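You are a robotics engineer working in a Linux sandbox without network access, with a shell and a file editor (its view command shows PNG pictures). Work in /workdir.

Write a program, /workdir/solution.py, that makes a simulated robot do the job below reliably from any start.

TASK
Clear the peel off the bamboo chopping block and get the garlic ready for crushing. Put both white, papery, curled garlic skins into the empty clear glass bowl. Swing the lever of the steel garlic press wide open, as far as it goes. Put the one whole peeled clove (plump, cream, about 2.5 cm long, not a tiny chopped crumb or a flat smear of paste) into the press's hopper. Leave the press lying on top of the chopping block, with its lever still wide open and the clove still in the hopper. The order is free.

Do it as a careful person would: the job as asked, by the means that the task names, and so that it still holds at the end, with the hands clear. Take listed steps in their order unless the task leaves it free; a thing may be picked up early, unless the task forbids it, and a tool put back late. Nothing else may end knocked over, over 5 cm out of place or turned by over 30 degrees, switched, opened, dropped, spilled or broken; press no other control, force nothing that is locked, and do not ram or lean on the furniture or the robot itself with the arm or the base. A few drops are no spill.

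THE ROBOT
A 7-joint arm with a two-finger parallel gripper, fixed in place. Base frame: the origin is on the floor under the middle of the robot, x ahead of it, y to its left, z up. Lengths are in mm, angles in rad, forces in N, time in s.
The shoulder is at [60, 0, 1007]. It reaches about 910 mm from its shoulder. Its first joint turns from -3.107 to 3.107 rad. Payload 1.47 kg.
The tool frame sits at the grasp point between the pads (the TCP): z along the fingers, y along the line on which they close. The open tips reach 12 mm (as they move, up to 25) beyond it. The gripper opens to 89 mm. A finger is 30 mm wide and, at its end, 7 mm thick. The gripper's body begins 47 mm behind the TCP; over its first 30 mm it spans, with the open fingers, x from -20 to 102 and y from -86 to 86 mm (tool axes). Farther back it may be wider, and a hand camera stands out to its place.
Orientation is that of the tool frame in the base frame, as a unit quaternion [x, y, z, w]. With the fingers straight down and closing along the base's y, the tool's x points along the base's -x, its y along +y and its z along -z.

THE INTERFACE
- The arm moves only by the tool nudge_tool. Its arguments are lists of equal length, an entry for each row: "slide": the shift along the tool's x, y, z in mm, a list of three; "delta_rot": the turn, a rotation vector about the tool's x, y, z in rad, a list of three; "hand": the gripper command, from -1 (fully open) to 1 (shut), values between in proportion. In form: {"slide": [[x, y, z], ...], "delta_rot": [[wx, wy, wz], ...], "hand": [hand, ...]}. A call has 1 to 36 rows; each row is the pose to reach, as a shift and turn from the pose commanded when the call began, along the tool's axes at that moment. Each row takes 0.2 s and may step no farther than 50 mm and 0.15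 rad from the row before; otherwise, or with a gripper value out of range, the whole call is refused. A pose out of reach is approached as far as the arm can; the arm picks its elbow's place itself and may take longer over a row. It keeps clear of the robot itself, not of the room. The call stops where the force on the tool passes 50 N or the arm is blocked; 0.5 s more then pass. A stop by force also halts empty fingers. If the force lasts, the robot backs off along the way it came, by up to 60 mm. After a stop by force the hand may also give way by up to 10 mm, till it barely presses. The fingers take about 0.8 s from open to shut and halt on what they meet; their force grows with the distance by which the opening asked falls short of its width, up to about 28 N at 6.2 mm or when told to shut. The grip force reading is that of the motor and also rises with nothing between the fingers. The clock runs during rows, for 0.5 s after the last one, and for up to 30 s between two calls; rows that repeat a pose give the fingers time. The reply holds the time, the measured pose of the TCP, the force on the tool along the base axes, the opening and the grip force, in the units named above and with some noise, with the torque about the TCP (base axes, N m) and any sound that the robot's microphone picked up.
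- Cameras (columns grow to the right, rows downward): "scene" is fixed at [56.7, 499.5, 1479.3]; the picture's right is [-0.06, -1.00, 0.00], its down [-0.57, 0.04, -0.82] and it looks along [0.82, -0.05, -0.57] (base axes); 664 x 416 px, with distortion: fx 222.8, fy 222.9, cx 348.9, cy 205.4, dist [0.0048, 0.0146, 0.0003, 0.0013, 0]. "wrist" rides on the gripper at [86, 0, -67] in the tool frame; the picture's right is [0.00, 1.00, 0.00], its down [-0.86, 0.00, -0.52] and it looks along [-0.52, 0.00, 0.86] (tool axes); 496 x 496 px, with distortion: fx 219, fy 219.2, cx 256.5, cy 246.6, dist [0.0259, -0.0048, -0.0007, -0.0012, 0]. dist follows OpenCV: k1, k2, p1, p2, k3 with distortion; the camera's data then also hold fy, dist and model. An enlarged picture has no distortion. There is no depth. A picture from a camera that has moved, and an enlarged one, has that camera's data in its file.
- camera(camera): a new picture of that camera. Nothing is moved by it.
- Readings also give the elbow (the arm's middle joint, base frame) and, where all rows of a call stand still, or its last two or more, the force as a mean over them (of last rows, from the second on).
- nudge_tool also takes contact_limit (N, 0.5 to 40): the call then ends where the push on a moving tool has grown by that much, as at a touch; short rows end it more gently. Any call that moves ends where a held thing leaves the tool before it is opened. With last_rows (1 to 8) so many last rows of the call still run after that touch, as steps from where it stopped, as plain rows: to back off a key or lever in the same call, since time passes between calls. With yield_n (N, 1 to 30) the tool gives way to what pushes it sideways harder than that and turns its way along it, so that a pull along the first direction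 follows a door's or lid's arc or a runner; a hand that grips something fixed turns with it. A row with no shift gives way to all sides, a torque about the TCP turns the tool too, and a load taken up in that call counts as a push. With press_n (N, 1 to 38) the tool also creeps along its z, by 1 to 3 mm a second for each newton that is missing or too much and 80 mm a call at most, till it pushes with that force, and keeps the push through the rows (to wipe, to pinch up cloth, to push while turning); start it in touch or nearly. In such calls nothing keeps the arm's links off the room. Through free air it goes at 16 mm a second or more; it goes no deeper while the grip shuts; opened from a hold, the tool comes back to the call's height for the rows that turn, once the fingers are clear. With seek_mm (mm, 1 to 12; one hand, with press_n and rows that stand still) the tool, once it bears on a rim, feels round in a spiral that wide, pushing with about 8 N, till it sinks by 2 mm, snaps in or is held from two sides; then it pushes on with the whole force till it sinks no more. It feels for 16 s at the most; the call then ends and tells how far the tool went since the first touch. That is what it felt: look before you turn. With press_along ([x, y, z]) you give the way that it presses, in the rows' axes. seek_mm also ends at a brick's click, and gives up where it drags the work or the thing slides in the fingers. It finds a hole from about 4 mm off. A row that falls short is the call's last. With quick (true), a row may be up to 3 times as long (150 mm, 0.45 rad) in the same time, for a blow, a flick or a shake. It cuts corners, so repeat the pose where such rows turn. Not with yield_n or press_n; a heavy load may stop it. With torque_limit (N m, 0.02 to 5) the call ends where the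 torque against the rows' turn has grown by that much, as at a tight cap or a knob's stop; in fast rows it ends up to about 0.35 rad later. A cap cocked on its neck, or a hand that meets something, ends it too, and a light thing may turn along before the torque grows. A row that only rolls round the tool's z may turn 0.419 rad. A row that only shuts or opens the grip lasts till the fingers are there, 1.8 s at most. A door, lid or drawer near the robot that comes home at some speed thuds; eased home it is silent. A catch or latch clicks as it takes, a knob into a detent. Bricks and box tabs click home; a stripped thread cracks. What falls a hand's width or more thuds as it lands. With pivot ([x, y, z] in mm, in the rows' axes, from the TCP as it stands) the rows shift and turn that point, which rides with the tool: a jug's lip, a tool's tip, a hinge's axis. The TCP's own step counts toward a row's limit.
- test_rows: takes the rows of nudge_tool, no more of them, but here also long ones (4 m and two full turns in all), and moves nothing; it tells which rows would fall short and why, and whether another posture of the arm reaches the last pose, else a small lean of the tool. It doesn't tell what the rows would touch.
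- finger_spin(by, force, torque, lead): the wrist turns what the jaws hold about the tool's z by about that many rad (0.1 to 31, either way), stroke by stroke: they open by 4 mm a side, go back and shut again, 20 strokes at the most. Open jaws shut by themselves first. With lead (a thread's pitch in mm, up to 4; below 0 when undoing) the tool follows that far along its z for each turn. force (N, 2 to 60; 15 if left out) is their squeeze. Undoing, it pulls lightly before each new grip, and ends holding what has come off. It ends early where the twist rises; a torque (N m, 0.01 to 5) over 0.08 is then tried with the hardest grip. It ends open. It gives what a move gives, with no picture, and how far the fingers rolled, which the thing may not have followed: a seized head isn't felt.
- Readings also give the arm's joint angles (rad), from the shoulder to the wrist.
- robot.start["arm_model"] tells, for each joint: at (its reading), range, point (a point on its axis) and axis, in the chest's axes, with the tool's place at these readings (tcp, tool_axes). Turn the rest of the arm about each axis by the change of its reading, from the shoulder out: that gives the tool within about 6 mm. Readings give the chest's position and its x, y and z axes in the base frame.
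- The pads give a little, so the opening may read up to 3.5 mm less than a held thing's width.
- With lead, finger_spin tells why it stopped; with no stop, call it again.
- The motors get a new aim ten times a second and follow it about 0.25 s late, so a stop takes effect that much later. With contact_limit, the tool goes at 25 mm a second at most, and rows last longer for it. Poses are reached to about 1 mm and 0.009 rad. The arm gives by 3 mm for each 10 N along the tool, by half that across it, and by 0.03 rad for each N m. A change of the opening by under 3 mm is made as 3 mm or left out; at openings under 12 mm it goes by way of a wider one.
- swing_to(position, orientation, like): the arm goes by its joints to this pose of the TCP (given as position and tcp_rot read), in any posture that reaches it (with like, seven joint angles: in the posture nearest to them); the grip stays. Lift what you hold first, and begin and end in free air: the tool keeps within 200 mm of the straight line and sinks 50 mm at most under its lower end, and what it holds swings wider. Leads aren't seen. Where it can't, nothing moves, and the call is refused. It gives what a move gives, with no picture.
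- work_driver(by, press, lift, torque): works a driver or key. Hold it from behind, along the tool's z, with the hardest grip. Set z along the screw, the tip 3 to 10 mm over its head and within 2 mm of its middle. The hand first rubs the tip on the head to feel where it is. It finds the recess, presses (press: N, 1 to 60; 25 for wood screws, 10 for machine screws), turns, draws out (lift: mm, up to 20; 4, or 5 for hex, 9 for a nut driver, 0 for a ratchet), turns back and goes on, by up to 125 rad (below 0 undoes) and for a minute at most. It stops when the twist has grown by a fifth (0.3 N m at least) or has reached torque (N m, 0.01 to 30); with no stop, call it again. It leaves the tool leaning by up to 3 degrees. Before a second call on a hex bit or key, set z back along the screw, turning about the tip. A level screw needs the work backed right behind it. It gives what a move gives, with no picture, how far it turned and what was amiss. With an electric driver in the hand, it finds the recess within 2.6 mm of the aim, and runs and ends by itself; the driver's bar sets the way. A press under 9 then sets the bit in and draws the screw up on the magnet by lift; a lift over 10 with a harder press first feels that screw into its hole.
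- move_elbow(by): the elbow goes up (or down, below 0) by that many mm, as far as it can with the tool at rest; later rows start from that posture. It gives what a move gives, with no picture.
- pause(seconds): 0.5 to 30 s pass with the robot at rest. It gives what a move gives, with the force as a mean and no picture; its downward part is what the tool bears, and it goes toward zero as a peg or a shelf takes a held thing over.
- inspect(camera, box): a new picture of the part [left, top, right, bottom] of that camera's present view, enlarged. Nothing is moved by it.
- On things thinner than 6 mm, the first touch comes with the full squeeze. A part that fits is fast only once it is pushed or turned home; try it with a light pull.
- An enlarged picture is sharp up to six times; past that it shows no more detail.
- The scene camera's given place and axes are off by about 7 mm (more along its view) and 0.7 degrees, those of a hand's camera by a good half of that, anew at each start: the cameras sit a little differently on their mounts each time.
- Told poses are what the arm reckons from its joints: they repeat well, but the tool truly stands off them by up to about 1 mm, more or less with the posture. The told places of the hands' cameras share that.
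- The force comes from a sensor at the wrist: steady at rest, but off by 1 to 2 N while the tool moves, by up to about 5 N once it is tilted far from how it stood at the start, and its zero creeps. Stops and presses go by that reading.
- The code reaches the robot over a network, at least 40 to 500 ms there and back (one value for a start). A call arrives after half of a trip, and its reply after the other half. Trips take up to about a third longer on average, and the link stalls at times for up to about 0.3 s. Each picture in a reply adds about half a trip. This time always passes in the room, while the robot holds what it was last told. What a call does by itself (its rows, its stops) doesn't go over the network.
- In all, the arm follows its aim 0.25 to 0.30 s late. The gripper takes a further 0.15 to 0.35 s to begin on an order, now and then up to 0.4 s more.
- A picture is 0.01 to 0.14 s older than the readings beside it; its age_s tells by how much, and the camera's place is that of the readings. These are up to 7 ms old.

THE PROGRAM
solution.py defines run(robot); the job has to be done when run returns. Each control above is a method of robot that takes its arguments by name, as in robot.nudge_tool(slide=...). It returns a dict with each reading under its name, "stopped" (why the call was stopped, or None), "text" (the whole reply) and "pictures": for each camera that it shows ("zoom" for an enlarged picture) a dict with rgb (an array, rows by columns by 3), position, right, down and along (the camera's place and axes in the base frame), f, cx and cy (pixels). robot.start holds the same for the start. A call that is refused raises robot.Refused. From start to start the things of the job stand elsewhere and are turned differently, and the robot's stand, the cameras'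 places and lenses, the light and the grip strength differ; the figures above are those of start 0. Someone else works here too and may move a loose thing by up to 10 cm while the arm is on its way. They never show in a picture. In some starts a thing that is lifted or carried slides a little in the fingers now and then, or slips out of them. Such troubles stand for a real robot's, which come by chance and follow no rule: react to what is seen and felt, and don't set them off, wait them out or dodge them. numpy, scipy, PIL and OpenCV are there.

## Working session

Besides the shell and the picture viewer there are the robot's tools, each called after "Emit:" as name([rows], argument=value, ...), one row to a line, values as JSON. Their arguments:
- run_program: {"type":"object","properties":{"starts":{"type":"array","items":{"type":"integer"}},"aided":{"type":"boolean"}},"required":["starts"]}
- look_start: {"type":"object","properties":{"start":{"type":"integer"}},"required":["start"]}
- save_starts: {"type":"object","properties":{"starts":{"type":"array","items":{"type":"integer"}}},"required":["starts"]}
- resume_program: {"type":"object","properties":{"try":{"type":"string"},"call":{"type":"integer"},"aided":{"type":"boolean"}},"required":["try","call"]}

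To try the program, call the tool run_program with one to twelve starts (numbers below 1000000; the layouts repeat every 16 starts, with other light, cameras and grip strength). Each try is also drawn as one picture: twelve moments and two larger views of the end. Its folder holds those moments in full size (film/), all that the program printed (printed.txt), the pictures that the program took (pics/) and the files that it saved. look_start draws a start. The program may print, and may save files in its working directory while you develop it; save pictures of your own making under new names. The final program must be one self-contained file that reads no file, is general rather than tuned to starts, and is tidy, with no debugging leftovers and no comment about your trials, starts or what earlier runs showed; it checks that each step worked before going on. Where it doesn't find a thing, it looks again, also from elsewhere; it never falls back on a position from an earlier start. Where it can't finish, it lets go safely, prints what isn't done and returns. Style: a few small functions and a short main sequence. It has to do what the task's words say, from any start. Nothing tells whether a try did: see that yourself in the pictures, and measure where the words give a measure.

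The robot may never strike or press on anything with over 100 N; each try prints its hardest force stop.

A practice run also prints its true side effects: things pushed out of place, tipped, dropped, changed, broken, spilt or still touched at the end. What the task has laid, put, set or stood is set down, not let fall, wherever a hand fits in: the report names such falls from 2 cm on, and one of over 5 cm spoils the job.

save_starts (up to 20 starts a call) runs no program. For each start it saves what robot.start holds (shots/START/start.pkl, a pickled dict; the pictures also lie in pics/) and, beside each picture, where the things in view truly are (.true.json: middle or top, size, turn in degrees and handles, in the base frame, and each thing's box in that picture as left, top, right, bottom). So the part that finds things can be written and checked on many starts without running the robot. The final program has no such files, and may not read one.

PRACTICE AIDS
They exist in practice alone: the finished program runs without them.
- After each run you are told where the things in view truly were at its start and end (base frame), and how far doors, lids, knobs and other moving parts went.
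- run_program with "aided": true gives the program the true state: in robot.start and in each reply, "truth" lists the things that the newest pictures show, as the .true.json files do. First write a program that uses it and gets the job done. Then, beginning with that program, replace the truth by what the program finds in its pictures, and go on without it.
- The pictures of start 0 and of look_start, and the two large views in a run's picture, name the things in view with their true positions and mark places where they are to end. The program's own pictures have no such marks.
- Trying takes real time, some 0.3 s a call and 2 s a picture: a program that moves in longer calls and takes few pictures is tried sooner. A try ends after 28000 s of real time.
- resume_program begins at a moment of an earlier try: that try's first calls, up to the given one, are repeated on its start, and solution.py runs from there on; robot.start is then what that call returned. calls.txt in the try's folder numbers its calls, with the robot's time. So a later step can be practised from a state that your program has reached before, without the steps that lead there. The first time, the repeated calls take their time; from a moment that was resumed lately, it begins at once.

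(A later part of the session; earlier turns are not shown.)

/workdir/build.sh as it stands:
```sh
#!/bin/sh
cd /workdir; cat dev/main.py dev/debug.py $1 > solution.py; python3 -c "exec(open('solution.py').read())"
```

```bash
cd /workdir && sed -n 330,680p dev/main.py
```

```text
    if seen.mean() < 0.05:
        return []
    tones = view.sample(view.tones, points + 7 * UP)
    crisp = crispness(tones, seen)
    ridge = np.log(cv2.dilate(crisp, disc(2)) + 0.1)
    colour = (cv2.GaussianBlur(tones, (0, 0), 1.5) - wood)[..., 1:]
    masks = [enclosed(crisp > level) for level in (1.9, 2.4, 3.0, 4.0, 5.5)]
    masks.append(cv2.morphologyEx(np.uint8(seen & (colour[..., 1] - colour[..., 0] > 0.07)), cv2.MORPH_OPEN, disc(5)))
    found, bits, whole = [], [], ndimage.binary_erosion(seen)
    for outline in (o for mask in masks for o in cv2.findContours(mask, cv2.RETR_LIST, cv2.CHAIN_APPROX_NONE)[0]):
        rim = outline[:, 0, 1], outline[:, 0, 0]
        if 200 < cv2.contourArea(outline) < 9000 and whole[rim].all():
            blob = cv2.drawContours(np.zeros_like(masks[0]), [outline], 0, 1, -1) > 0
            found.append(describe(points[blob], colour[blob], np.exp(ridge[rim].mean())))
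    for bit in sorted(found, key=lambda b: (b.kind == "scrap", -b.score)):
        if bit.score > 2.2 and bit.size[0] < 70 and all(apart(bit.place, other.place) > 14 for other in bits):
            bits.append(bit)
    return bits


def bit_outline(bit):
    return placed(heading(np.arange(0, 2 * np.pi, 0.2)) * np.r_[bit.size / 2, 0] + 7 * UP, bit.place)


# ---------------------------------------------------------------- the arm

class Arm:
    def __init__(self, robot):
        self.robot, self.state, self.jaws, self.mount = robot, robot.start, FULL_OPEN, np.zeros(6)
        self.shoulder = np.array(robot.start["chest position"]) + robot.start["arm_model"]["point"][0]
        self.safe_height = self.shoulder[2] + 140
        self.finder = View(robot.start["pictures"]["wrist"], self.tcp, self.axes, self.jaws, self.mount)

    @property
    def tcp(self):
        return np.array(self.state["position"], float)

    @property
    def axes(self):
        return Rotation.from_quat(self.state["tcp_rot"]).as_matrix()

    @property
    def pose(self):
        _, y, z = self.axes.T
        lean = z[:2] / np.sinc(np.arccos(np.clip(-z[2], -1, 1)) / np.pi)
        y = Rotation.from_rotvec([-lean[1], lean[0], 0]).apply(y)
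        wound = self.easy_yaw(self.tcp) - self.state["joint angles"][6]
        return np.r_[self.tcp + TIP_LENGTH * z, wound + wrap(np.arctan2(-y[0], y[1]) - wound), lean]

    @property
    def holding(self):
        return self.state["gripper_force"] > 2.5 and self.state["opening"] > 4

    def bearing(self, point):
        return np.arctan2(point[..., 1] - self.shoulder[1], point[..., 0] - self.shoulder[0])

    def easy_yaw(self, point, like=None, period=2 * np.pi):
        """The yaw in the middle of the wrist's range over a point, or the nearest to it that equals like."""
        middle = self.bearing(point) + np.pi
        return middle if like is None else middle + wrap(like - middle, period)

    def spare_reach(self, tips, along):
        wrist = tips - WRIST_BACK * along - self.shoulder
        axial = np.sum(wrist * along, -1)
        return ARM_REACH - np.hypot(axial, np.sqrt(np.sum(wrist ** 2, -1) - axial ** 2) - WRIST_SIDE)

    def in_reach(self, pose):
        """The pose, leant outward as far as it takes to reach it."""
        for lean in np.arange(0, 0.8, 0.02):
            leant = pose + np.r_[0, 0, 0, 0, lean * heading(self.bearing(pose))[:2]]
            if self.spare_reach(leant[:3], tool_axes(leant)[:, 2]) >= 0:
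                break
        return leant

    def nudge(self, slides, turns, **limits):
        self.state = self.robot.nudge_tool(slide=np.array(slides).tolist(), delta_rot=np.array(turns).tolist(),
                                           hand=[float(1 - 2 * self.jaws / FULL_OPEN)] * len(slides), **limits)

    def set_jaws(self, opening):
        self.jaws = opening
        self.nudge(np.zeros((3, 3)), np.zeros((3, 3)))

    def follow(self, poses, step=40.0, turn=0.13, **limits):
        """Moves through the poses; tells whether it came to their end."""
        path = [self.pose]
        for pose in map(self.in_reach, poses):
            way = pose - path[-1]
            count = np.ceil(max(np.linalg.norm(way[:3]) / step, (abs(way[3]) + np.hypot(*way[4:])) / turn, 1))
            path += list(np.linspace(path[-1], pose, int(count) + 1)[1:])
        for first in range(1, len(path), 36):
            rows, tcp, axes = path[first:first + 36], self.tcp, self.axes
            self.nudge([(row[:3] - TIP_LENGTH * tool_axes(row)[:, 2] - tcp) @ axes for row in rows],
                       [Rotation.from_matrix(axes.T @ tool_axes(row)).as_rotvec() for row in rows], **limits)
            miss = self.pose - rows[-1]
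            if self.state["stopped"] or np.linalg.norm(miss[:3]) > 12 or np.linalg.norm(miss[3:]) > 0.08:
                return False
        return True

    def shift(self, by, **how):
        return self.follow([self.pose + np.r_[by, 0, 0, 0]], **how)

    def swing(self, pose):
        """Goes by the joints, into a posture with the elbow up; where that is refused it stays."""
        axes = tool_axes(pose)
        like = [self.bearing(pose), 0.2, 0, 1.7, 0, 1.3, self.easy_yaw(pose) - pose[3]]
        with suppress(self.robot.Refused):
            self.state = self.robot.swing_to(position=(pose[:3] - TIP_LENGTH * axes[:, 2]).tolist(),
                                             orientation=Rotation.from_matrix(axes).as_quat().tolist(),
                                             like=np.clip(like, -3, 3).tolist())

    def rise(self):
        return self.pose[2] > self.safe_height - 10 or self.shift((self.safe_height - self.pose[2]) * UP)

    def travel(self, pose, jaws=None):
        """Goes to a pose by way of a height at which nothing is in the way, and sets the jaws up there."""
        expect(self.rise(), "the hand could not rise")
        above = self.in_reach(np.r_[pose[:2], max(pose[2], self.safe_height), pose[3:]])
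        if not self.holding:
            self.swing(above)
            self.jaws = jaws or self.jaws
        expect(self.follow([above, pose]), "the hand did not get where it was going")

    def carry(self, tips, yaw=None, **how):
        """Moves what is held; a small slide in the fingers only interrupts the move."""
        for _ in range(3):
            arrived = self.follow([pose_at(tips, self.pose[3] if yaw is None else yaw)], **{"step": 20, "turn": 0.1, **how})
            expect(self.holding, "what was carried slipped out")
            if arrived:
                return
        raise Setback("the way is blocked")

    def lower(self, tips, slack, touch=2):
        """Feels its way down over the last slack mm; gives the height over tips at which it stopped."""
        yaw = self.pose[3]
        if self.follow([pose_at(tips + slack * UP, yaw)], step=10, contact_limit=touch + 1):
            self.follow([pose_at(tips - 5 * UP, yaw)], step=2, contact_limit=touch)
        return self.pose[2] - tips[2]

    def pinch(self, lift):
        """Rises by lift (below 0: bears down) and shuts the jaws bit by bit, no farther than a light grip takes."""
        self.shift(lift * UP)
        for opening in np.arange(26, 6, -3.1):
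            self.set_jaws(opening)
            if self.state["gripper_force"] > 5:
                self.set_jaws(opening)
                if self.state["gripper_force"] > 5:
                    return
        raise Setback("nothing came between the fingers")

    def release(self):
        self.set_jaws(min(FULL_OPEN, self.state["opening"] + 15))

    def let_go(self):
        """Sets down whatever is held, and rises clear."""
        if self.holding:
            self.shift(-200 * UP, step=5, contact_limit=3)
        self.release()
        self.rise()

    def view(self, point=None, half=None):
        """A picture of the hand's camera, enlarged around a point if one is given."""
        if point is None:
            picture = self.robot.camera(camera="wrist")["pictures"]["wrist"]
        else:
            finder, size = self.finder, self.finder.rgb.shape[0]
            point = finder.tcp + finder.axes @ self.axes.T @ (point[:3] - self.tcp)
            half = np.clip(half * finder.lens[0, 0] / ((point - finder.position) @ finder.frame[:, 2]), size / 12, size / 2)
            middle = np.clip(finder.project(point), half, size - half)
            box = [int(edge) for edge in np.r_[middle - half, middle + half]]
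            picture = self.robot.inspect(camera="wrist", box=box)["pictures"]["zoom"]
        return View(picture, self.tcp, self.axes, self.state["opening"], self.mount)

    def put_camera(self, position, yaw, pitch, jaws=None):
        self.travel(pose_at(position - tool_axes(pose_at(position, yaw, pitch)) @ CAMERA_FROM_TIPS, yaw, pitch), jaws)

    def look_down(self, point, half, back=60, facing=0.0):
        """Looks straight down from a little nearer than the point, which keeps the glare off it."""
        position = np.r_[point[:2], self.safe_height + 125] - back * heading(facing)
        self.put_camera(position, facing + np.pi, -CAMERA_TILT)
        return self.view(point, half)

    def survey(self, shift):
        views = []
        for offset, yaw, pitch in SURVEY:
            self.put_camera(self.shoulder + offset + shift, yaw, pitch, FULL_OPEN)
            views.append(self.view())
        return views


# ---------------------------------------------------------------- what is where

class Kitchen:
    """The latest sightings, and the ways of looking again."""

    def __init__(self, arm):
        self.arm, self.bits, self.mishaps, self.doubted = arm, [], [], []
        self.bowl = self.press = self.lever = None
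        self.skins_in_bowl, self.loaded = 0, False
        for shift in SURVEY_SHIFTS:
            self.views = arm.survey(shift)
            if self.find_block():
                return
        raise Setback("the chopping block was not found")

    def find_block(self):
        self.arm.mount, heights = calibrate(self.views)
        for view in self.views:
            view.hide_hand()
        self.counter = counter_height(heights)
        top = np.r_[WORK_MIDDLE, self.counter + BLOCK_HEIGHT]
        guess, = sweep(self.views, BLOCK, top, WORK_HALF, 1, np.arange(-np.pi / 2, np.pi / 2, 0.035), 4.0)
        found = settle(self.views, BLOCK, guess)
        self.block, self.arm.safe_height = found.place, top[2] + 220
        face = placed(grid(np.zeros(3), BLOCK_HALF - (55, 25), 4), self.block)
        self.wood = np.median(np.concatenate([v.sample(v.tones, face)[v.sample(v.free, face) > 0] for v in self.views]), 0)
        return found.score > 0.25

    def inside_block(self, points):
        return np.min(BLOCK_HALF - np.abs(relative(points, self.block)[..., :2]), -1)

    def on_ground(self, point):
        return np.r_[point[:2], self.block[2] if self.inside_block(point[:3]) > 0 else self.counter]

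    def spots(self, model, middle, known):
        """Where to look for a thing: at the known spots, then wherever older and newer surveys suggest it."""
        yield from known
        for shift in [None] + SURVEY_SHIFTS:
            if shift is not None:
                self.views = self.arm.survey(shift)
            for level in (self.counter, self.block[2]):
                guesses = sweep(self.views, model, np.r_[WORK_MIDDLE, level], WORK_HALF)
                fits = sorted((settle(self.views, model, guess) for guess in guesses), key=lambda fit: -fit.score)
                yield from (placed(middle, fit.place) for fit in fits if self.on_ground(fit.place)[2] == level)

    def find_bowl(self):
        for spot in self.spots(BOWL, np.zeros(3), [] if self.bowl is None else [self.bowl[:3]]):
            view = self.arm.look_down(spot + BOWL_HEIGHT * UP, 130)
            guess, = sweep([view], BOWL, self.on_ground(spot), 110, 1, [0.0])
            found = settle([view], BOWL, guess)
            within, around = (np.median(view.sample(view.tones, placed(BOWL[0][..., :3] * (size, size, 1), found.place))[..., 0])
                              for size in (0.65, 1.25))
            if found.score > 0.55 and abs(within - around) < 0.4:
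                self.bowl = found.place * [1, 1, 1, 0]
                return
        raise Setback("the bowl was not found")

    def count_skins_in_bowl(self):
        self.find_bowl()
        floor = self.bowl[:3] + BOWL_FLOOR * UP
        bits = find_bits(self.arm.view(floor, 70), floor, 65, self.wood)
        area = sum(b.size.prod() for b in bits if apart(b.place, floor) < 42 and b.score > 4 and b.looks[3] < -0.05)
        self.skins_in_bowl = int(area > 350) + int(area > 900)

    def find_press(self):
        middle = np.array([50.0, 0, 0])
        known = [] if self.press is None else [placed(middle, self.press)] + self.mishaps[-1:]
        for spot in self.spots(SHUT_PRESS, middle, known):
            for _ in range(2):
                view = self.arm.look_down(self.on_ground(spot) + 30 * UP, 180, 90, self.arm.bearing(spot))
                found = max((settle([view], model, guess) for model in (SHUT_PRESS, OPEN_PRESS)
                             for level in (self.counter, self.block[2])
                             for guess in sweep([view], model, np.r_[spot[:2], level], 150)
                             if self.on_ground(placed(middle, guess))[2] == level), key=lambda fit: fit.score, default=None)
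                if found is None or found.score < 0.3:
                    break
                if apart(placed(middle, found.place), spot) < 30 and found.score > 0.42:
                    return self.read_press(view, found)
                spot = placed(middle, found.place)
        raise Setback("the press was not found")

    def read_press(self, view, found):
        self.press, self.lever, self.loaded = found.place, 0.0, False
        if found.model is OPEN_PRESS:
            angles = np.radians(np.arange(40, 151, 2))
            self.lever = max(angles, key=lambda angle: agreement([view], [lever_wire(angle)], found.place[None]))
            inside = placed(grid(HOPPER - 14 * UP, (13, 11), 0.5), self.press)
            close = self.arm.view(placed(HOPPER, self.press), 60)
            self.loaded = np.mean(close.sample(close.tones, inside)[..., 1] - self.wood[1] > -0.16) > 0.15

    def still_there(self, model, place, around):
        """Whether a thing, seen from just over one of its points, is in its place; one found there anew is."""
        if any(apart(place, earlier) < 3 for earlier in self.doubted):
            return True
        found = settle([self.arm.view(placed(around, place), 110)], model, place)
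        there = found.score > (0.35 if model is SHUT_PRESS else 0.55) and apart(placed(around, found.place), placed(around, place)) < 6
        self.doubted = [] if there else [place]
        return there

    def solids(self):
        """Points on the bowl, the press's body and its lever, as separate convex shapes."""
        shapes = []
        if self.bowl is not None:
            rim = BOWL[0][:, 0, :3]
            shapes.append(placed(np.concatenate([rim, rim * [0.9, 0.9, 0.5], rim * [0.5, 0.5, 0]]), self.bowl))
        if self.press is not None:
            body = np.concatenate(OPEN_PRESS)[:, 0, :3]
            shapes += [placed(np.concatenate([body, body * [1, 1, 0]]), self.press),
                       placed(lever_wire(self.lever)[:, 0, :3], self.press)]
        return shapes

    def note_bits(self, view, spot, half):
        """Replaces what is known of the bits around a spot by what the view shows."""
        for shape in self.solids():
            view.hide(shape)
        fresh = [bit for level in (self.counter, self.block[2])
                 for bit in find_bits(view, np.r_[spot[:2], level], half, self.wood)
                 if self.on_ground(bit.place)[2] == level and np.abs(bit.place[:2] - spot[:2]).max() < half - 20]
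        self.bits = fresh + [bit for bit in self.bits if np.abs(bit.place[:2] - spot[:2]).max() > half - 28
                             and all(apart(bit.place, other.place) > 14 for other in fresh)]

    def look_for_bits(self, spot, half=140, back=60):
        self.note_bits(self.arm.look_down(self.on_ground(spot), half, back), spot, half)

    def scan_block(self, back=60):
        for x, y in ((-1, -1), (1, -1), (1, 1), (-1, 1)):
            self.look_for_bits(placed(np.r_[BLOCK_HALF * (x, y) / 2, 0], self.block), back=back)

    def known(self, kind):
        """The likeliest bits of a kind first; off the block only those near where something was lost."""
        return sorted((bit for bit in self.bits if bit.kind == kind and (
            self.inside_block(bit.place[:3]) > 0 or any(apart(bit.place, spot) < 130 for spot in self.mishaps))),
            key=lambda bit: bit.misfit)

    def search(self, kind):
        """Bits of a kind; with none known, it looks where things went wrong and over the block, from two sides."""
        for back in (60, 130):
            for spot in self.mishaps[:-4:-1]:
                if not self.known(kind):
                    self.look_for_bits(spot, back=back)
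            if not self.known(kind):
                self.scan_block(back)
        return self.known(kind)

    def same_bit(self, bit, within):
        near = [other for other in self.bits if other.kind == bit.kind and apart(other.place, bit.place) < within]
        expect(near, f"the {bit.kind} is no longer where it was")
        return min(near, key=lambda other: apart(other.place, bit.place))

    def obstacles(self, bit):
        edge = placed(BLOCK[0][:, 0, :3], self.block)
        return np.concatenate(self.solids() + [edge] + [bit_outline(other) for other in self.bits
                                                        if other is not bit and other.score > 4])


# ---------------------------------------------------------------- picking up bits

def hand_clearance(pose, points):
    """How far the points stay outside the hand, opened for a pinch."""
    ahead, across, down = ((points - pose[:3]) @ tool_axes(pose)).T
    gaps = [np.abs(across) - PINCH_OPEN / 2 - np.interp(-down, [0, 46, 60, 70], [7, 19, 38, 70]),
            ahead - np.interp(-down, [60, 70], [15, 102]), -ahead - np.interp(-down, [60, 90], [15, 55])]
```

```bash
cd /workdir && sed -n 680,1100p dev/main.py; cat dev/debug.py; cat dev/brief.sh; cat dev/ed.py
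```

```text
            ahead - np.interp(-down, [60, 70], [15, 102]), -ahead - np.interp(-down, [60, 90], [15, 55])]
    return np.min(np.max(gaps, 0)[down < -2], initial=99)


def best_grip(kitchen, bit, yaw):
    """A pose that takes the bit across its middle, clear of its neighbours and near the yaw; and its clearance."""
    points, choices = kitchen.obstacles(bit), []
    for flip in (0, np.pi):
        for twist in (0, -0.17, 0.17, -0.35, 0.35):
            for along in (0, -4, 4, -8, 8):
                pose = pose_at(placed([along, 0, 0], bit.place), kitchen.arm.easy_yaw(bit.place, bit.place[3] + flip + twist))
                clearance = hand_clearance(pose, points)
                cost = 12 * abs(twist) + 0.4 * abs(along) + abs(pose[3] - yaw) - min(clearance, 5)
                choices.append((cost, pose, clearance))
    return min(choices, key=lambda choice: choice[0])[1:]


def straddle(kitchen, bit, yaw):
    """Sets the finger tips on the ground on both sides of a bit."""
    arm = kitchen.arm
    kitchen.look_for_bits(bit.place, 90)
    bit = kitchen.same_bit(bit, 70)
    pose, _ = best_grip(kitchen, bit, yaw)
    arm.travel(pose + np.r_[45 * UP, 0, 0, 0], PINCH_OPEN)
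    kitchen.note_bits(arm.view(bit.place, 60), bit.place, 55)
    bit = kitchen.same_bit(bit, 6)
    pose, clearance = best_grip(kitchen, bit, pose[3])
    expect(clearance > -4, f"there is no room for the fingers around the {bit.kind}")
    arm.follow([pose + np.r_[30 * UP, 0, 0, 0]], step=15)
    expect(arm.lower(pose[:3], 12) < 5, f"the fingers landed on something beside the {bit.kind}")
    kitchen.bits = [other for other in kitchen.bits if other is not bit]


def rake_closer(kitchen):
    """Draws the straddled bit in with the outer finger, to where the hand can take it upright."""
    arm, points = kitchen.arm, kitchen.obstacles(None)
    inward = arm.bearing(arm.pose) + np.pi
    inward += wrap(arm.pose[3] + np.pi / 2 - inward, np.pi)
    ends = [pose_at(arm.pose[:3] + 55 * heading(inward + side), arm.pose[3]) for side in (0, -0.3, 0.3, -0.6, 0.6)]
    arm.follow([max(ends, key=lambda end: min(hand_clearance(end, points), kitchen.inside_block(end[:3]) - 15, 5))],
               step=4, contact_limit=10)
    arm.shift(3 * heading(inward + np.pi))
    kitchen.look_for_bits(arm.pose, 90)


# ---------------------------------------------------------------- the skins

def lay_in_bowl(kitchen):
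    arm = kitchen.arm
    height = max(kitchen.bowl[2] + BOWL_HEIGHT + 10, kitchen.block[2] + 30)
    arm.carry(np.r_[arm.pose[:2], height], step=10)
    for _ in range(3):
        yaw = arm.easy_yaw(kitchen.bowl)
        offset = (13 if kitchen.skins_in_bowl else -13) * heading(yaw)
        arm.carry(np.r_[kitchen.bowl[:2], height] + offset, yaw, step=25)
        if kitchen.still_there(BOWL, kitchen.bowl, BOWL_HEIGHT * UP):
            expect(arm.lower(kitchen.bowl[:3] + offset + BOWL_FLOOR * UP, 25) < 22, "the skin did not get down to the bowl's floor")
            arm.shift(UP)
            return arm.release()
        kitchen.find_bowl()
    raise Setback("the bowl does not stay in sight")


def clear_skins(kitchen):
    """Takes one more step with the skins; tells whether both were in the bowl already."""
    arm = kitchen.arm
    kitchen.count_skins_in_bowl()
    skins = kitchen.known("skin") if kitchen.skins_in_bowl == 2 else kitchen.search("skin")
    if not skins:
        expect(kitchen.skins_in_bowl == 2, "a skin was not found")
        return True
    skin = max(skins[:2], key=lambda bit: min(best_grip(kitchen, bit, arm.easy_yaw(bit.place))[1], 5))
    straddle(kitchen, skin, arm.easy_yaw(skin.place))
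    if abs(arm.axes[2, 1]) > 0.03:
        rake_closer(kitchen)
    else:
        arm.pinch(-2)
        lay_in_bowl(kitchen)
    return False


# ---------------------------------------------------------------- the press

def lever_grip(places, angle):
    """The finger tips and the way of the fingers that hold the lever at an angle."""
    ahead = heading(places[..., 3])
    tips = placed(HINGE, places) + LEVER_GRIP * (np.cos(angle + 0.035) * ahead + np.sin(angle + 0.035) * UP)
    return tips, np.sin(angle - LEVER_SLANT) * ahead - np.cos(angle - LEVER_SLANT) * UP


def margins(kitchen, places, clove):
    """By how much each need of the work on the press is met at these places."""
    arm = kitchen.arm
    hinge, end, overhang, behind, beyond = (placed([s, 0, 0], places) for s in (0, PRESS_LENGTH, -140, -200, 300))
    crosswise = np.abs(wrap(places[..., 3] - arm.bearing(places) - np.pi / 2, np.pi))
    return np.array([kitchen.inside_block(hinge) - 40, kitchen.inside_block(end) - 40,
                     off_line(clove.place, hinge, end) - 55, off_line(clove.place, hinge, overhang) - 110,
                     off_line(kitchen.bowl, behind, beyond) - BOWL_RADIUS - 40, 150 * (np.pi / 4 - crosswise),
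                     arm.spare_reach(*lever_grip(places, 0)) - 8, arm.spare_reach(*lever_grip(places, WIDE_OPEN)) - 8])


def best_place(kitchen, clove):
    spots = placed(grid(np.zeros(3), BLOCK_HALF - 35, 10).reshape(-1, 3), kitchen.block)
    places = np.concatenate([np.c_[spots, np.full(len(spots), turn)] for turn in np.arange(0, 2 * np.pi, 0.087)])
    end = placed([PRESS_LENGTH, 0, 0], places)
    scraps = [off_line(bit.place, places, end) - bit.size[0] / 2 - 22 for bit in kitchen.bits if bit.score > 3]
    crowding = np.exp(-margins(kitchen, places, clove) / 12).sum(0) + np.exp(-np.min(scraps, 0) / 12)
    return places[crowding.argmin()]


def move_press(kitchen, goal):
    """Carries the press by its hopper; an open one is held from the side away from its lever."""
    arm, press = kitchen.arm, kitchen.press
    turn, model = wrap(goal[3] - press[3]), OPEN_PRESS if kitchen.lever else SHUT_PRESS
    halfway = (press + goal) / 2
    yaw = arm.easy_yaw(halfway, press[3] + np.pi + turn / 2, 2 * np.pi if kitchen.lever else np.pi) - turn / 2
    arm.travel(pose_at(placed(PRESS_GRIP, press) + 70 * UP, yaw), 50)
    expect(kitchen.still_there(model, press, HOPPER), "the press is no longer where it was")
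    grip, target = placed(PRESS_GRIP, press), placed(PRESS_GRIP, goal)
    arm.follow([pose_at(grip + 45 * UP, yaw)], step=15)
    expect(arm.follow([pose_at(grip, yaw)], step=10, contact_limit=5), "the fingers landed on the press")
    arm.set_jaws(0)
    expect(30 < arm.state["opening"] < 38, "the hopper is not between the fingers")
    height = max(kitchen.bowl[2] + BOWL_HEIGHT + 12, goal[2] + 25) + PRESS_GRIP[2]
    arm.carry(np.r_[grip[:2], height], step=15)
    arm.carry(np.r_[target[:2], height], yaw + turn, turn=0.08)
    arm.lower(target, 10, touch=4)
    kitchen.press = goal
    arm.release()


def swing_lever(kitchen):
    arm, press = kitchen.arm, kitchen.press
    yaw = arm.easy_yaw(press, press[3])
    arc = [pose_at(lever_grip(press, angle)[0], yaw, angle - LEVER_SLANT)
           for angle in np.linspace(kitchen.lever, WIDE_OPEN + 0.017, 29)]
    arm.travel(arc[0] - np.r_[75 * tool_axes(arc[0])[:, 2], 0, 0, 0], 45)
    expect(kitchen.lever or kitchen.still_there(SHUT_PRESS, press, (LEVER_GRIP, 0, 40)), "the press is no longer where it was")
    if arm.follow(arc[:1], step=8, contact_limit=5):
        arm.set_jaws(0)
        if 15 < arm.state["opening"] < 25:
            arm.follow(arc[1:])
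    arm.set_jaws(45)
    arm.shift(-75 * arm.axes[:, 2])


def load_clove(kitchen, clove):
    """Brings the clove in from the handle's side, away from the raised lever, and lets it go on the hopper's rim."""
    arm = kitchen.arm
    straddle(kitchen, clove, arm.easy_yaw(kitchen.press, kitchen.press[3] + np.pi))
    arm.pinch(2)
    height = kitchen.block[2] + HOPPER[2] + 10
    arm.carry(np.r_[arm.pose[:2], height], step=10)
    along, across, _ = relative(arm.pose[:3], kitchen.press)
    arm.carry(placed([max(along, 45), across, HOPPER[2] + 10], kitchen.press), step=15)
    for _ in range(3):
        yaw = arm.easy_yaw(kitchen.press, kitchen.press[3] + np.pi)
        arm.carry(placed([45, np.copysign(50, across), HOPPER[2] + 10], kitchen.press), yaw, step=15)
        press = kitchen.press
        if kitchen.still_there(OPEN_PRESS, press, HOPPER):
            arm.carry(placed(HOPPER + (8, 0, 10), press), step=10, contact_limit=4)
            arm.carry(placed(HOPPER + 8 * UP, press), step=10, contact_limit=4)
            arm.lower(placed(HOPPER, press), 6)
            arm.shift(1.5 * UP)
            arm.release()
            kitchen.mishaps.append(arm.pose[:3])
            return arm.shift(15 * heading(press[3]) + 40 * UP, step=15)
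        kitchen.find_press()
        arm.travel(pose_at(placed([45, np.copysign(50, across), HOPPER[2] + 10], kitchen.press), yaw))
    raise Setback("the press does not stay in sight")


def press_on_block(kitchen):
    ends = [[-5, 0, 0], [PRESS_LENGTH, 0, 0]]
    return kitchen.press is not None and kitchen.inside_block(placed(ends, kitchen.press)).min() > 10


def lever_open(kitchen):
    return kitchen.lever is not None and kitchen.lever > WIDE_OPEN - 0.1


def ready_press(kitchen):
    """Takes one more step with the press; tells whether it lay open and loaded on the block already."""
    kitchen.find_press()
    if press_on_block(kitchen) and lever_open(kitchen) and kitchen.loaded:
        return True
    cloves = kitchen.search("clove")
    expect(cloves, "the clove was not found")
    goal = best_place(kitchen, cloves[0])
    wanted, met = (margins(kitchen, place, cloves[0]).min() for place in (goal, kitchen.press))
    if not press_on_block(kitchen):
        move_press(kitchen, goal)
    elif lever_open(kitchen) and best_grip(kitchen, cloves[0], kitchen.press[3] + np.pi)[1] > 0:
        load_clove(kitchen, cloves[0])
    elif lever_open(kitchen) or met < min(wanted, 0) - 15:
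        move_press(kitchen, goal)
    else:
        swing_lever(kitchen)
    return False


# ---------------------------------------------------------------- the job

def achieve(kitchen, step, tries):
    for _ in range(tries):
        try:
            if step(kitchen):
                return
        except (Setback, kitchen.arm.robot.Refused) as setback:
            print(f"Setback: {setback}.")
            kitchen.mishaps.append(kitchen.arm.pose[:3])
            kitchen.arm.let_go()


def report(kitchen):
    goals = {"both skins in the bowl": kitchen.skins_in_bowl == 2, "the press on the block": press_on_block(kitchen),
             "the lever wide open": lever_open(kitchen), "the clove in the hopper": kitchen.loaded}
    missing = [goal for goal, met in goals.items() if not met]
    print("Not done: " + ", ".join(missing) + "." if missing else "Done: " + ", ".join(goals) + ".")


def run(robot):
    arm = Arm(robot)
    try:
        kitchen = Kitchen(arm)
        kitchen.scan_block()
    except (Setback, robot.Refused) as setback:
        print(f"Nothing is done: {setback}.")
        return arm.let_go()
    achieve(kitchen, clear_skins, 12)
    achieve(kitchen, ready_press, 12)
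    report(kitchen)


# ======== development wrapper (not part of the final program) ========
import pickle, sys, traceback, contextlib, time
SHOTS=[]; LAST={}
_run=run
class Spy:
    def __init__(s,r): s.r=r; s.start=r.start; s.Refused=r.Refused; s.truth=r.start.get('truth',[]); s.t=0; s.n=0; s.low=(9999,0); s.q=np.zeros(7); s.sw=[]
    def __getattr__(s,n):
        def call(**k):
            t0=s.t
            try: r=getattr(s.r,n)(**k)
            except s.Refused as e: print('      REFUSED',n,str(e)[:150]); raise
            if n in('camera','inspect'):
                s.pic=list(r['pictures'].values())[0]; s.truth=r.get('truth',[])
                for nm in ('glass scraps bowl','garlic press','peeled garlic clove','garlic skin'):
                    c=sorted(tuple(t['centre']) for t in s.truth if t['name']==nm)
                    for p in c:
                        if nm in LAST and min(np.linalg.norm(np.subtract(p,q)) for q in LAST[nm])>5: print(f'      ~{nm} now {p}',[(t['yaw'],t['tilt']) for t in s.truth if t['name']==nm and tuple(t['centre'])==p])
                    if c: LAST[nm]=(c+LAST.get(nm,[]))[:2] if nm=='garlic skin' and len(c)<2 else c
            else:
                s.t=r.get('time_s',s.t)
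                if r['stopped'] and 'as much as' not in r['stopped']: print('      STOP',r['stopped'][11:60],np.round(r['position']),r['opening'],r['gripper_force'])
            s.n+=1
            if 'elbow' in r: s.low=min(s.low,(r['elbow'][2],r['elbow'][0])); s.q=np.maximum(s.q,np.abs(r['joint angles']))
            if n=='swing_to': s.sw.append(r['time_s']-t0)
            return r
        return call
def _wrap(owner,name,after):
    f=getattr(owner,name) if owner else globals()[name]
    def g(*a,**k):
        r=f(*a,**k)
        try: after(r,*a,**k)
        except Exception: traceback.print_exc(file=sys.stdout)
        return r
    setattr(owner,name,g) if owner else globals().__setitem__(name,g)
def _enter(name):
    f=globals()[name]
    def g(*a,**k):
        print(f'[{SPY.t:.0f}s #{getattr(SPY,"n",0)}] {name}',*[np.round(x,2) for x in a[1:2] if isinstance(x,np.ndarray)]); return f(*a,**k)
    globals()[name]=g
def _T(n): return [t for t in SPY.truth if t['name']==n]
def _view(v,arm,point=None,half=None):
    if half==180: SPY.nf=len(FITS)
    names=[f.name for f in traceback.extract_stack()[:-2] if f.name not in('g','look_down','look_for_bits')]
    SHOTS.append(dict(tag=names[-1],stack=names[-3:],pic=SPY.pic,truth=SPY.truth,point=point,half=half,mount=arm.mount,t=SPY.t,kitchen={k:x for k,x in getattr(KIT,'__dict__',{}).items() if k in('block','counter','wood','bowl','press','lever')},state={k:x for k,x in arm.state.items() if k not in('truth','pictures')}))
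def _perr(p):
    l,t=_T('garlic press lever'),_T('garlic press')
    if not(l and t): return ''
    tp=np.r_[l[0]['pivot'][:2],p[2],np.radians(t[0]['yaw'])]
    return f"err {relative(placed(HOPPER,p),tp)[:2].__sub__([25,0]).round(1)} {np.degrees(wrap(p[3]-tp[3])):.1f}deg true lever {l[0]['now']} tilt {t[0]['tilt']}"
def _berr(p): return ' '.join(str((p[:2]-t['centre'][:2]).round(1)) for t in _T('glass scraps bowl'))
def _settle(r,views,model,place): FITS.append(r)
FITS=[]; KIT=None
def _block(r,k):
    global KIT; KIT=k
    print('block',k.block.round(2),'score',round(FITS[-1].score,2),'mount',k.arm.mount.round(3),[t['top'] for s in SHOTS for t in s['truth'] if t['name']=='chopping block top'][:1])
def _note(r,k,view,spot,half):
    for b in k.bits:
        if b.kind!='scrap' and not hasattr(b,'told'):
            b.told=1; ts=[t for t in SPY.truth if 'centre' in t and 'garlic' in t['name'] and 'press' not in t['name']]
            t=min(ts,key=lambda t:apart(b.place,np.array(t['centre']))) if ts else None
            print('   bit',b.kind,b.place[:3].round(),b.looks.round(2),f'sc {b.score:.1f} mf {b.misfit:.1f}',*([t['name'][-5:],(b.place[:2]-t['centre'][:2]).round(1),round(np.degrees(wrap(b.place[3]-np.radians(t.get('yaw',0)),np.pi)))] if t else []))
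_wrap(Arm,'view',_view); _wrap(None,'settle',_settle); _wrap(Kitchen,'find_block',_block); _wrap(Kitchen,'note_bits',_note)
_wrap(Kitchen,'find_bowl',lambda r,k:print('   bowl',k.bowl[:3].round(),round(FITS[-1].score,2),_berr(k.bowl)))
_wrap(Kitchen,'count_skins_in_bowl',lambda r,k:print('   in bowl',k.skins_in_bowl,'true',sum(apart(np.array(t['centre']),k.bowl)<60 for t in _T('garlic skin'))))
_wrap(Kitchen,'read_press',lambda r,k,v,f:print('   press',k.press.round(2),round(f.score,2),round(max([x.score for x in FITS[SPY.nf:] if x.model is not f.model or apart(x.place,f.place)>10]+[0]),2),'lever',round(np.degrees(k.lever)),'loaded',k.loaded,_perr(k.press)))
_wrap(Kitchen,'still_there',lambda r,k,m,p,*a:print('   there?',r,round(FITS[-1].score,2),(FITS[-1].place-p).round(2),_berr(FITS[-1].place) if m is BOWL else _perr(FITS[-1].place)))
_wrap(Arm,'lower',lambda r,a,*x,**k:print('   lower',round(r,1),a.pose[:3].round(1),'lean',round(np.degrees(np.hypot(*a.pose[4:])),1),'q7',a.state['joint angles'][6],'open',a.state['opening'],a.state['gripper_force']))
_wrap(Arm,'pinch',lambda r,a,l:print('   pinch',round(a.jaws,1),a.state['opening'],a.state['gripper_force'],'z',a.pose[2].round(1)))
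_wrap(Arm,'follow',lambda r,a,poses,**k:r or a.state['stopped'] or print('      SHORT',(a.pose-a.in_reach(poses[-1])).round(2),a.pose.round(2),np.round(a.state['joint angles'],2)))
for n in('straddle','rake_closer','lay_in_bowl','move_press','swing_lever','load_clove'): _enter(n)
def run(robot):
    global SPY; SPY=Spy(robot)
    if 'wrist' not in robot.start.get('pictures',{}): SPY.start=dict(robot.start if 'position' in robot.start else robot.pause(seconds=0.5),pictures=robot.camera(camera='wrist')['pictures'],arm_model={'point':[[60.,0,0]]})
    np.set_printoptions(suppress=True,linewidth=200)
    with open('log.txt','w') as f, contextlib.redirect_stdout(f):
        try: _run(SPY)
        except Exception: traceback.print_exc(file=f)
        print(f'end {SPY.t:.0f}s, {len(SHOTS)} pictures, elbow {SPY.low} q {SPY.q.round(1)} swings {len(SPY.sw)} {np.sum(SPY.sw):.0f}s')
    pickle.dump(SHOTS,open('shots.pkl','wb'))
    print(''.join(l for l in open('log.txt') if l.startswith(('Setback','Done','Not','end','Trace'))))
#!/bin/sh
# brief.sh NNN : only the unusual lines of the logs
for r in /workdir/runs/$1*; do echo "== ${r##*/}"; grep -E "STOP|SHORT|REFUSED|Setback|Trace|Error|Not done|there\? False|rake_|~glass|in bowl (0 true [12]|1 true [02]|2 true [01])|^end" $r/log.txt | cut -c1-${2:-190} | head -${3:-14}; done
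def edit(*pairs,f='/workdir/dev/main.py'):
    s=open(f).read()
    for a,b in zip(pairs[::2],pairs[1::2]):
        assert s.count(a)==1,(s.count(a),a)
        s=s.replace(a,b)
    open(f,'w').write(s)
def between(a,b,new,f='/workdir/dev/main.py'):
    s=open(f).read(); assert s.count(a)==1,(s.count(a),a); i=s.index(a); j=s.index(b,i+len(a)) if b else len(s)
    open(f,'w').write(s[:i]+new+s[j:])
```

```bash
cd /workdir && ls runs | tail -20 && ls runs/021* | head -30 && for r in runs/021*; do echo == $r; grep -E "^ +~|^\[|press \[" $r/log.txt | cut -c1-150; done | head -120
```

```text
018_start19
018_start24
019_start16
019_start18
019_start24
020_start16
020_start17
020_start20
020_start21
020_start22
021_start23
021_start25
021_start26
021_start27
021_start28
021_start29
021_start30
021_start31
021_start32
021_start40
runs/021_start23:
calls.txt
film
film.png
log.txt
pics
printed.txt
shots.pkl
solution.py

runs/021_start25:
calls.txt
film
film.png
log.txt
pics
printed.txt
shots.pkl
solution.py

runs/021_start26:
calls.txt
film
film.png
log.txt
pics
printed.txt
shots.pkl
solution.py

== runs/021_start23
      ~garlic skin now (559.0, 306.0, 931.0) [(-125.0, 0)]
[51s #28] straddle
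      ~garlic skin now (559.0, 306.0, 931.0) [(-125.0, 0)]
[77s #43] lay_in_bowl
      ~garlic skin now (608.0, -75.0, 959.0) [(12.0, 1)]
      ~garlic skin now (607.0, -75.0, 891.0) [(9.0, 0)]
[99s #55] straddle
      ~garlic skin now (559.0, 306.0, 931.0) [(-125.0, 0)]
[128s #71] lay_in_bowl
      ~garlic skin now (584.0, -70.0, 962.0) [(-180.0, 1)]
      ~garlic skin now (584.0, -71.0, 893.0) [(-179.0, 0)]
      ~garlic skin now (618.0, -74.0, 891.0) [(6.0, 0)]
   press [ 366.22 -268.81  880.09    0.32] 0.6 0.38 lever 0 loaded False err [0.3 0.2] 0.2deg true lever -0.0 tilt 1
[158s #85] move_press [437.38 122.93 923.09   1.48]
      ~garlic press now (446.0, 210.0, 944.0) [(85.0, 0)]
   press [436.71 122.72 923.09   1.47] 0.63 0.41 lever 0 loaded False err [ 0.7 -0. ] -0.8deg true lever -0.0 tilt 0
[193s #100] swing_lever
   press [434.54 123.96 923.09   1.46] 0.54 0.45 lever 138 loaded False err [-1.2  1.2] -0.3deg true lever 140.0 tilt 0
[226s #113] load_clove
[226s #113] straddle
      ~peeled garlic clove now (489.0, 161.0, 967.0) [(-97.0, 0)]
      ~peeled garlic clove now (441.0, 149.0, 935.0) [(-102.0, 0)]
   press [435.05 125.91 923.09   1.46] 0.56 0.46 lever 140 loaded True err [1.8 0.9] -0.4deg true lever 140.0 tilt 0
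== runs/021_start25
[43s #28] straddle
[64s #43] lay_in_bowl
      ~garlic skin now (630.0, -155.0, 961.0) [(4.0, 0)]
      ~garlic skin now (630.0, -154.0, 891.0) [(4.0, 0)]
[82s #55] straddle
[111s #73] lay_in_bowl
      ~garlic skin now (607.0, -147.0, 963.0) [(174.0, 0)]
      ~garlic skin now (608.0, -147.0, 893.0) [(174.0, 0)]
      ~garlic skin now (641.0, -153.0, 892.0) [(9.0, 6)]
   press [ 507.08 -138.68  880.54    4.32] 0.59 0.42 lever 0 loaded False err [ 0.1 -0.8] 0.4deg true lever -0.0 tilt 0
[138s #87] move_press [486.83 334.87 923.54   5.39]
      ~garlic press now (542.0, 267.0, 944.0) [(-51.0, 0)]
   press [485.08 335.04 923.54   5.41] 0.66 0.56 lever 0 loaded False err [-0.5 -1.8] 0.7deg true lever -0.0 tilt 0
[171s #102] swing_lever
   press [484.01 333.32 923.54   5.41] 0.72 0.38 lever 140 loaded False err [-0.8 -2. ] -0.0deg true lever 140.0 tilt 0
[200s #115] load_clove
[200s #115] straddle
      ~peeled garlic clove now (474.0, 267.0, 968.0) [(-51.0, 1)]
      ~peeled garlic clove now (501.0, 319.0, 933.0) [(26.0, 129)]
   press [484.4  333.27 923.54   5.41] 0.72 0.37 lever 140 loaded True err [ 0.2 -0.9] 0.1deg true lever 140.0 tilt 0
== runs/021_start26
[46s #28] straddle
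[69s #43] lay_in_bowl
      ~garlic skin now (567.0, -271.0, 956.0) [(-9.0, 20)]
      ~garlic skin now (568.0, -271.0, 891.0) [(-8.0, 0)]
[90s #55] straddle
[116s #72] lay_in_bowl
      ~garlic skin now (547.0, -261.0, 964.0) [(160.0, 2)]
      ~garlic skin now (549.0, -260.0, 893.0) [(160.0, 0)]
      ~garlic skin now (576.0, -272.0, 892.0) [(-6.0, 15)]
   press [ 437.23 -141.88  880.19    3.89] 0.63 0.45 lever 0 loaded False err [0.4 1.1] 0.8deg true lever -0.0 tilt 0
[144s #86] move_press [357.88 283.34 923.19   5.83]
      ~garlic press now (436.0, 245.0, 944.0) [(-26.0, 0)]
   press [358.06 283.15 923.19   5.83] 0.67 0.51 lever 0 loaded False err [ 1.3 -0.3] 0.1deg true lever -0.0 tilt 0
[179s #101] swing_lever
   press [359.28 280.8  923.19   5.84] 0.62 0.43 lever 140 loaded False err [ 0.8 -0.8] 0.3deg true lever 140.0 tilt 0
[210s #114] load_clove
[210s #114] straddle
      ~peeled garlic clove now (378.0, 216.0, 967.0) [(-25.0, 0)]
      ~peeled garlic clove now (383.0, 267.0, 933.0) [(-1.0, 129)]
   press [358.85 280.91 923.19   5.84] 0.63 0.42 lever 140 loaded True err [ 0.3 -0.8] 0.6deg true lever 140.0 tilt 0
== runs/021_start27
[45s #28] straddle
[68s #43] lay_in_bowl
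      ~garlic skin now (662.0, -246.0, 956.0) [(169.0, 15)]
      ~garlic skin now (664.0, -245.0, 891.0) [(169.0, 0)]
[89s #55] straddle
[114s #72] lay_in_bowl
      ~garlic skin now (637.0, -235.0, 962.0) [(-8.0, 0)]
      ~garlic skin now (637.0, -234.0, 893.0) [(-13.0, 17)]
   press [ 478.71 -270.18  880.8     4.5 ] 0.62 0.41 lever 0 loaded False err [0.2 0.1] 0.7deg true lever -0.0 tilt 0
[141s #87] move_press [477.37  34.42 923.8    1.39]
   press [ 478.84 -271.04  880.8     4.5 ] 0.61 0.41 lever 0 loaded False err [ 0.1 -0.1] 0.0deg true lever -0.0 tilt 0
[165s #99] move_press [477.37  34.42 923.8    1.39]
      ~garlic press now (494.0, 121.0, 944.0) [(79.0, 0)]
   press [477.26  35.37 923.8    1.38] 0.64 0.45 lever 0 loaded False err [1.2 1. ] 0.0deg true lever -0.0 tilt 0
[203s #115] swing_lever
   press [477.03  37.46 923.8    1.38] 0.6 0.31 lever 140 loaded False err [0.3 1. ] -0.1deg true lever 140.0 tilt 0
[232s #128] load_clove
[232s #128] straddle
      ~peeled garlic clove now (534.0, 70.0, 968.0) [(-103.0, 0)]
      ~peeled garlic clove now (489.0, 63.0, 933.0) [(-66.0, 129)]
   press [476.9   37.78 923.8    1.38] 0.6 0.32 lever 140 loaded True err [0.6 1.2] -0.1deg true lever 140.0 tilt 0
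== runs/021_start28
[43s #28] straddle
[64s #43] lay_in_bowl
      ~garlic skin now (718.0, -232.0, 964.0) [(175.0, 15)]
      ~garlic skin now (719.0, -232.0, 891.0) [(176.0, 0)]
[82s #55] straddle
[108s #72] lay_in_bowl
      ~garlic skin now (696.0, -225.0, 966.0) [(168.0, 0)]
      ~garlic skin now (696.0, -225.0, 893.0) [(167.0, 1)]
   press [ 463.69 -368.01  879.98    1.16] 0.6 0.39 lever 0 loaded False err [1.3 1.8] -0.4deg true lever -0.0 tilt 0
[135s #87] move_press [567.14  34.54 922.98   1.65]
      ~garlic press now (561.0, 121.0, 944.0) [(95.0, 0)]
   press [566.78  33.87 922.98   1.65] 0.59 0.45 lever 0 loaded False err [1.  0.8] -0.7deg true lever -0.0 tilt 0
[167s #102] swing_lever
   press [564.5   33.98 922.98   1.65] 0.67 0.38 lever 140 loaded False err [-0.9  1.3] -0.6deg true lever 140.0 tilt 0
[196s #115] load_clove
[196s #115] straddle
      ~peeled garlic clove now (611.0, 81.0, 968.0) [(-86.0, 0)]
      ~peeled garlic clove now (561.0, 62.0, 935.0) [(-43.0, 0)]
   press [564.4   33.58 922.98   1.64] 0.67 0.37 lever 138 loaded True err [-0.3  1.6] -0.1deg true lever 140.0 tilt 0
== runs/021_start29
[41s #28] straddle
[62s #43] lay_in_bowl
      ~garlic skin now (569.0, -57.0, 960.0) [(13.0, 1)]
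      ~garlic skin now (568.0, -57.0, 891.0) [(14.0, 0)]
[82s #55] straddle
[105s #72] lay_in_bowl
      ~garlic skin now (542.0, -55.0, 963.0) [(2.0, 0)]
      ~garlic skin now (539.0, -55.0, 893.0) [(0.0, 28)]
      ~garlic skin now (575.0, -54.0, 891.0) [(25.0, 0)]
   press [ 492.26 -309.63  880.34    0.6 ] 0.59 0.41 lever 0 loaded False err [1.  1.1] 0.3deg true lever -0.0 tilt 0
[128s #87] move_press [397.6  443.9  923.34   5.65]
```

```bash
cd /workdir && ./build.sh && echo ok
```

```text
ok
```

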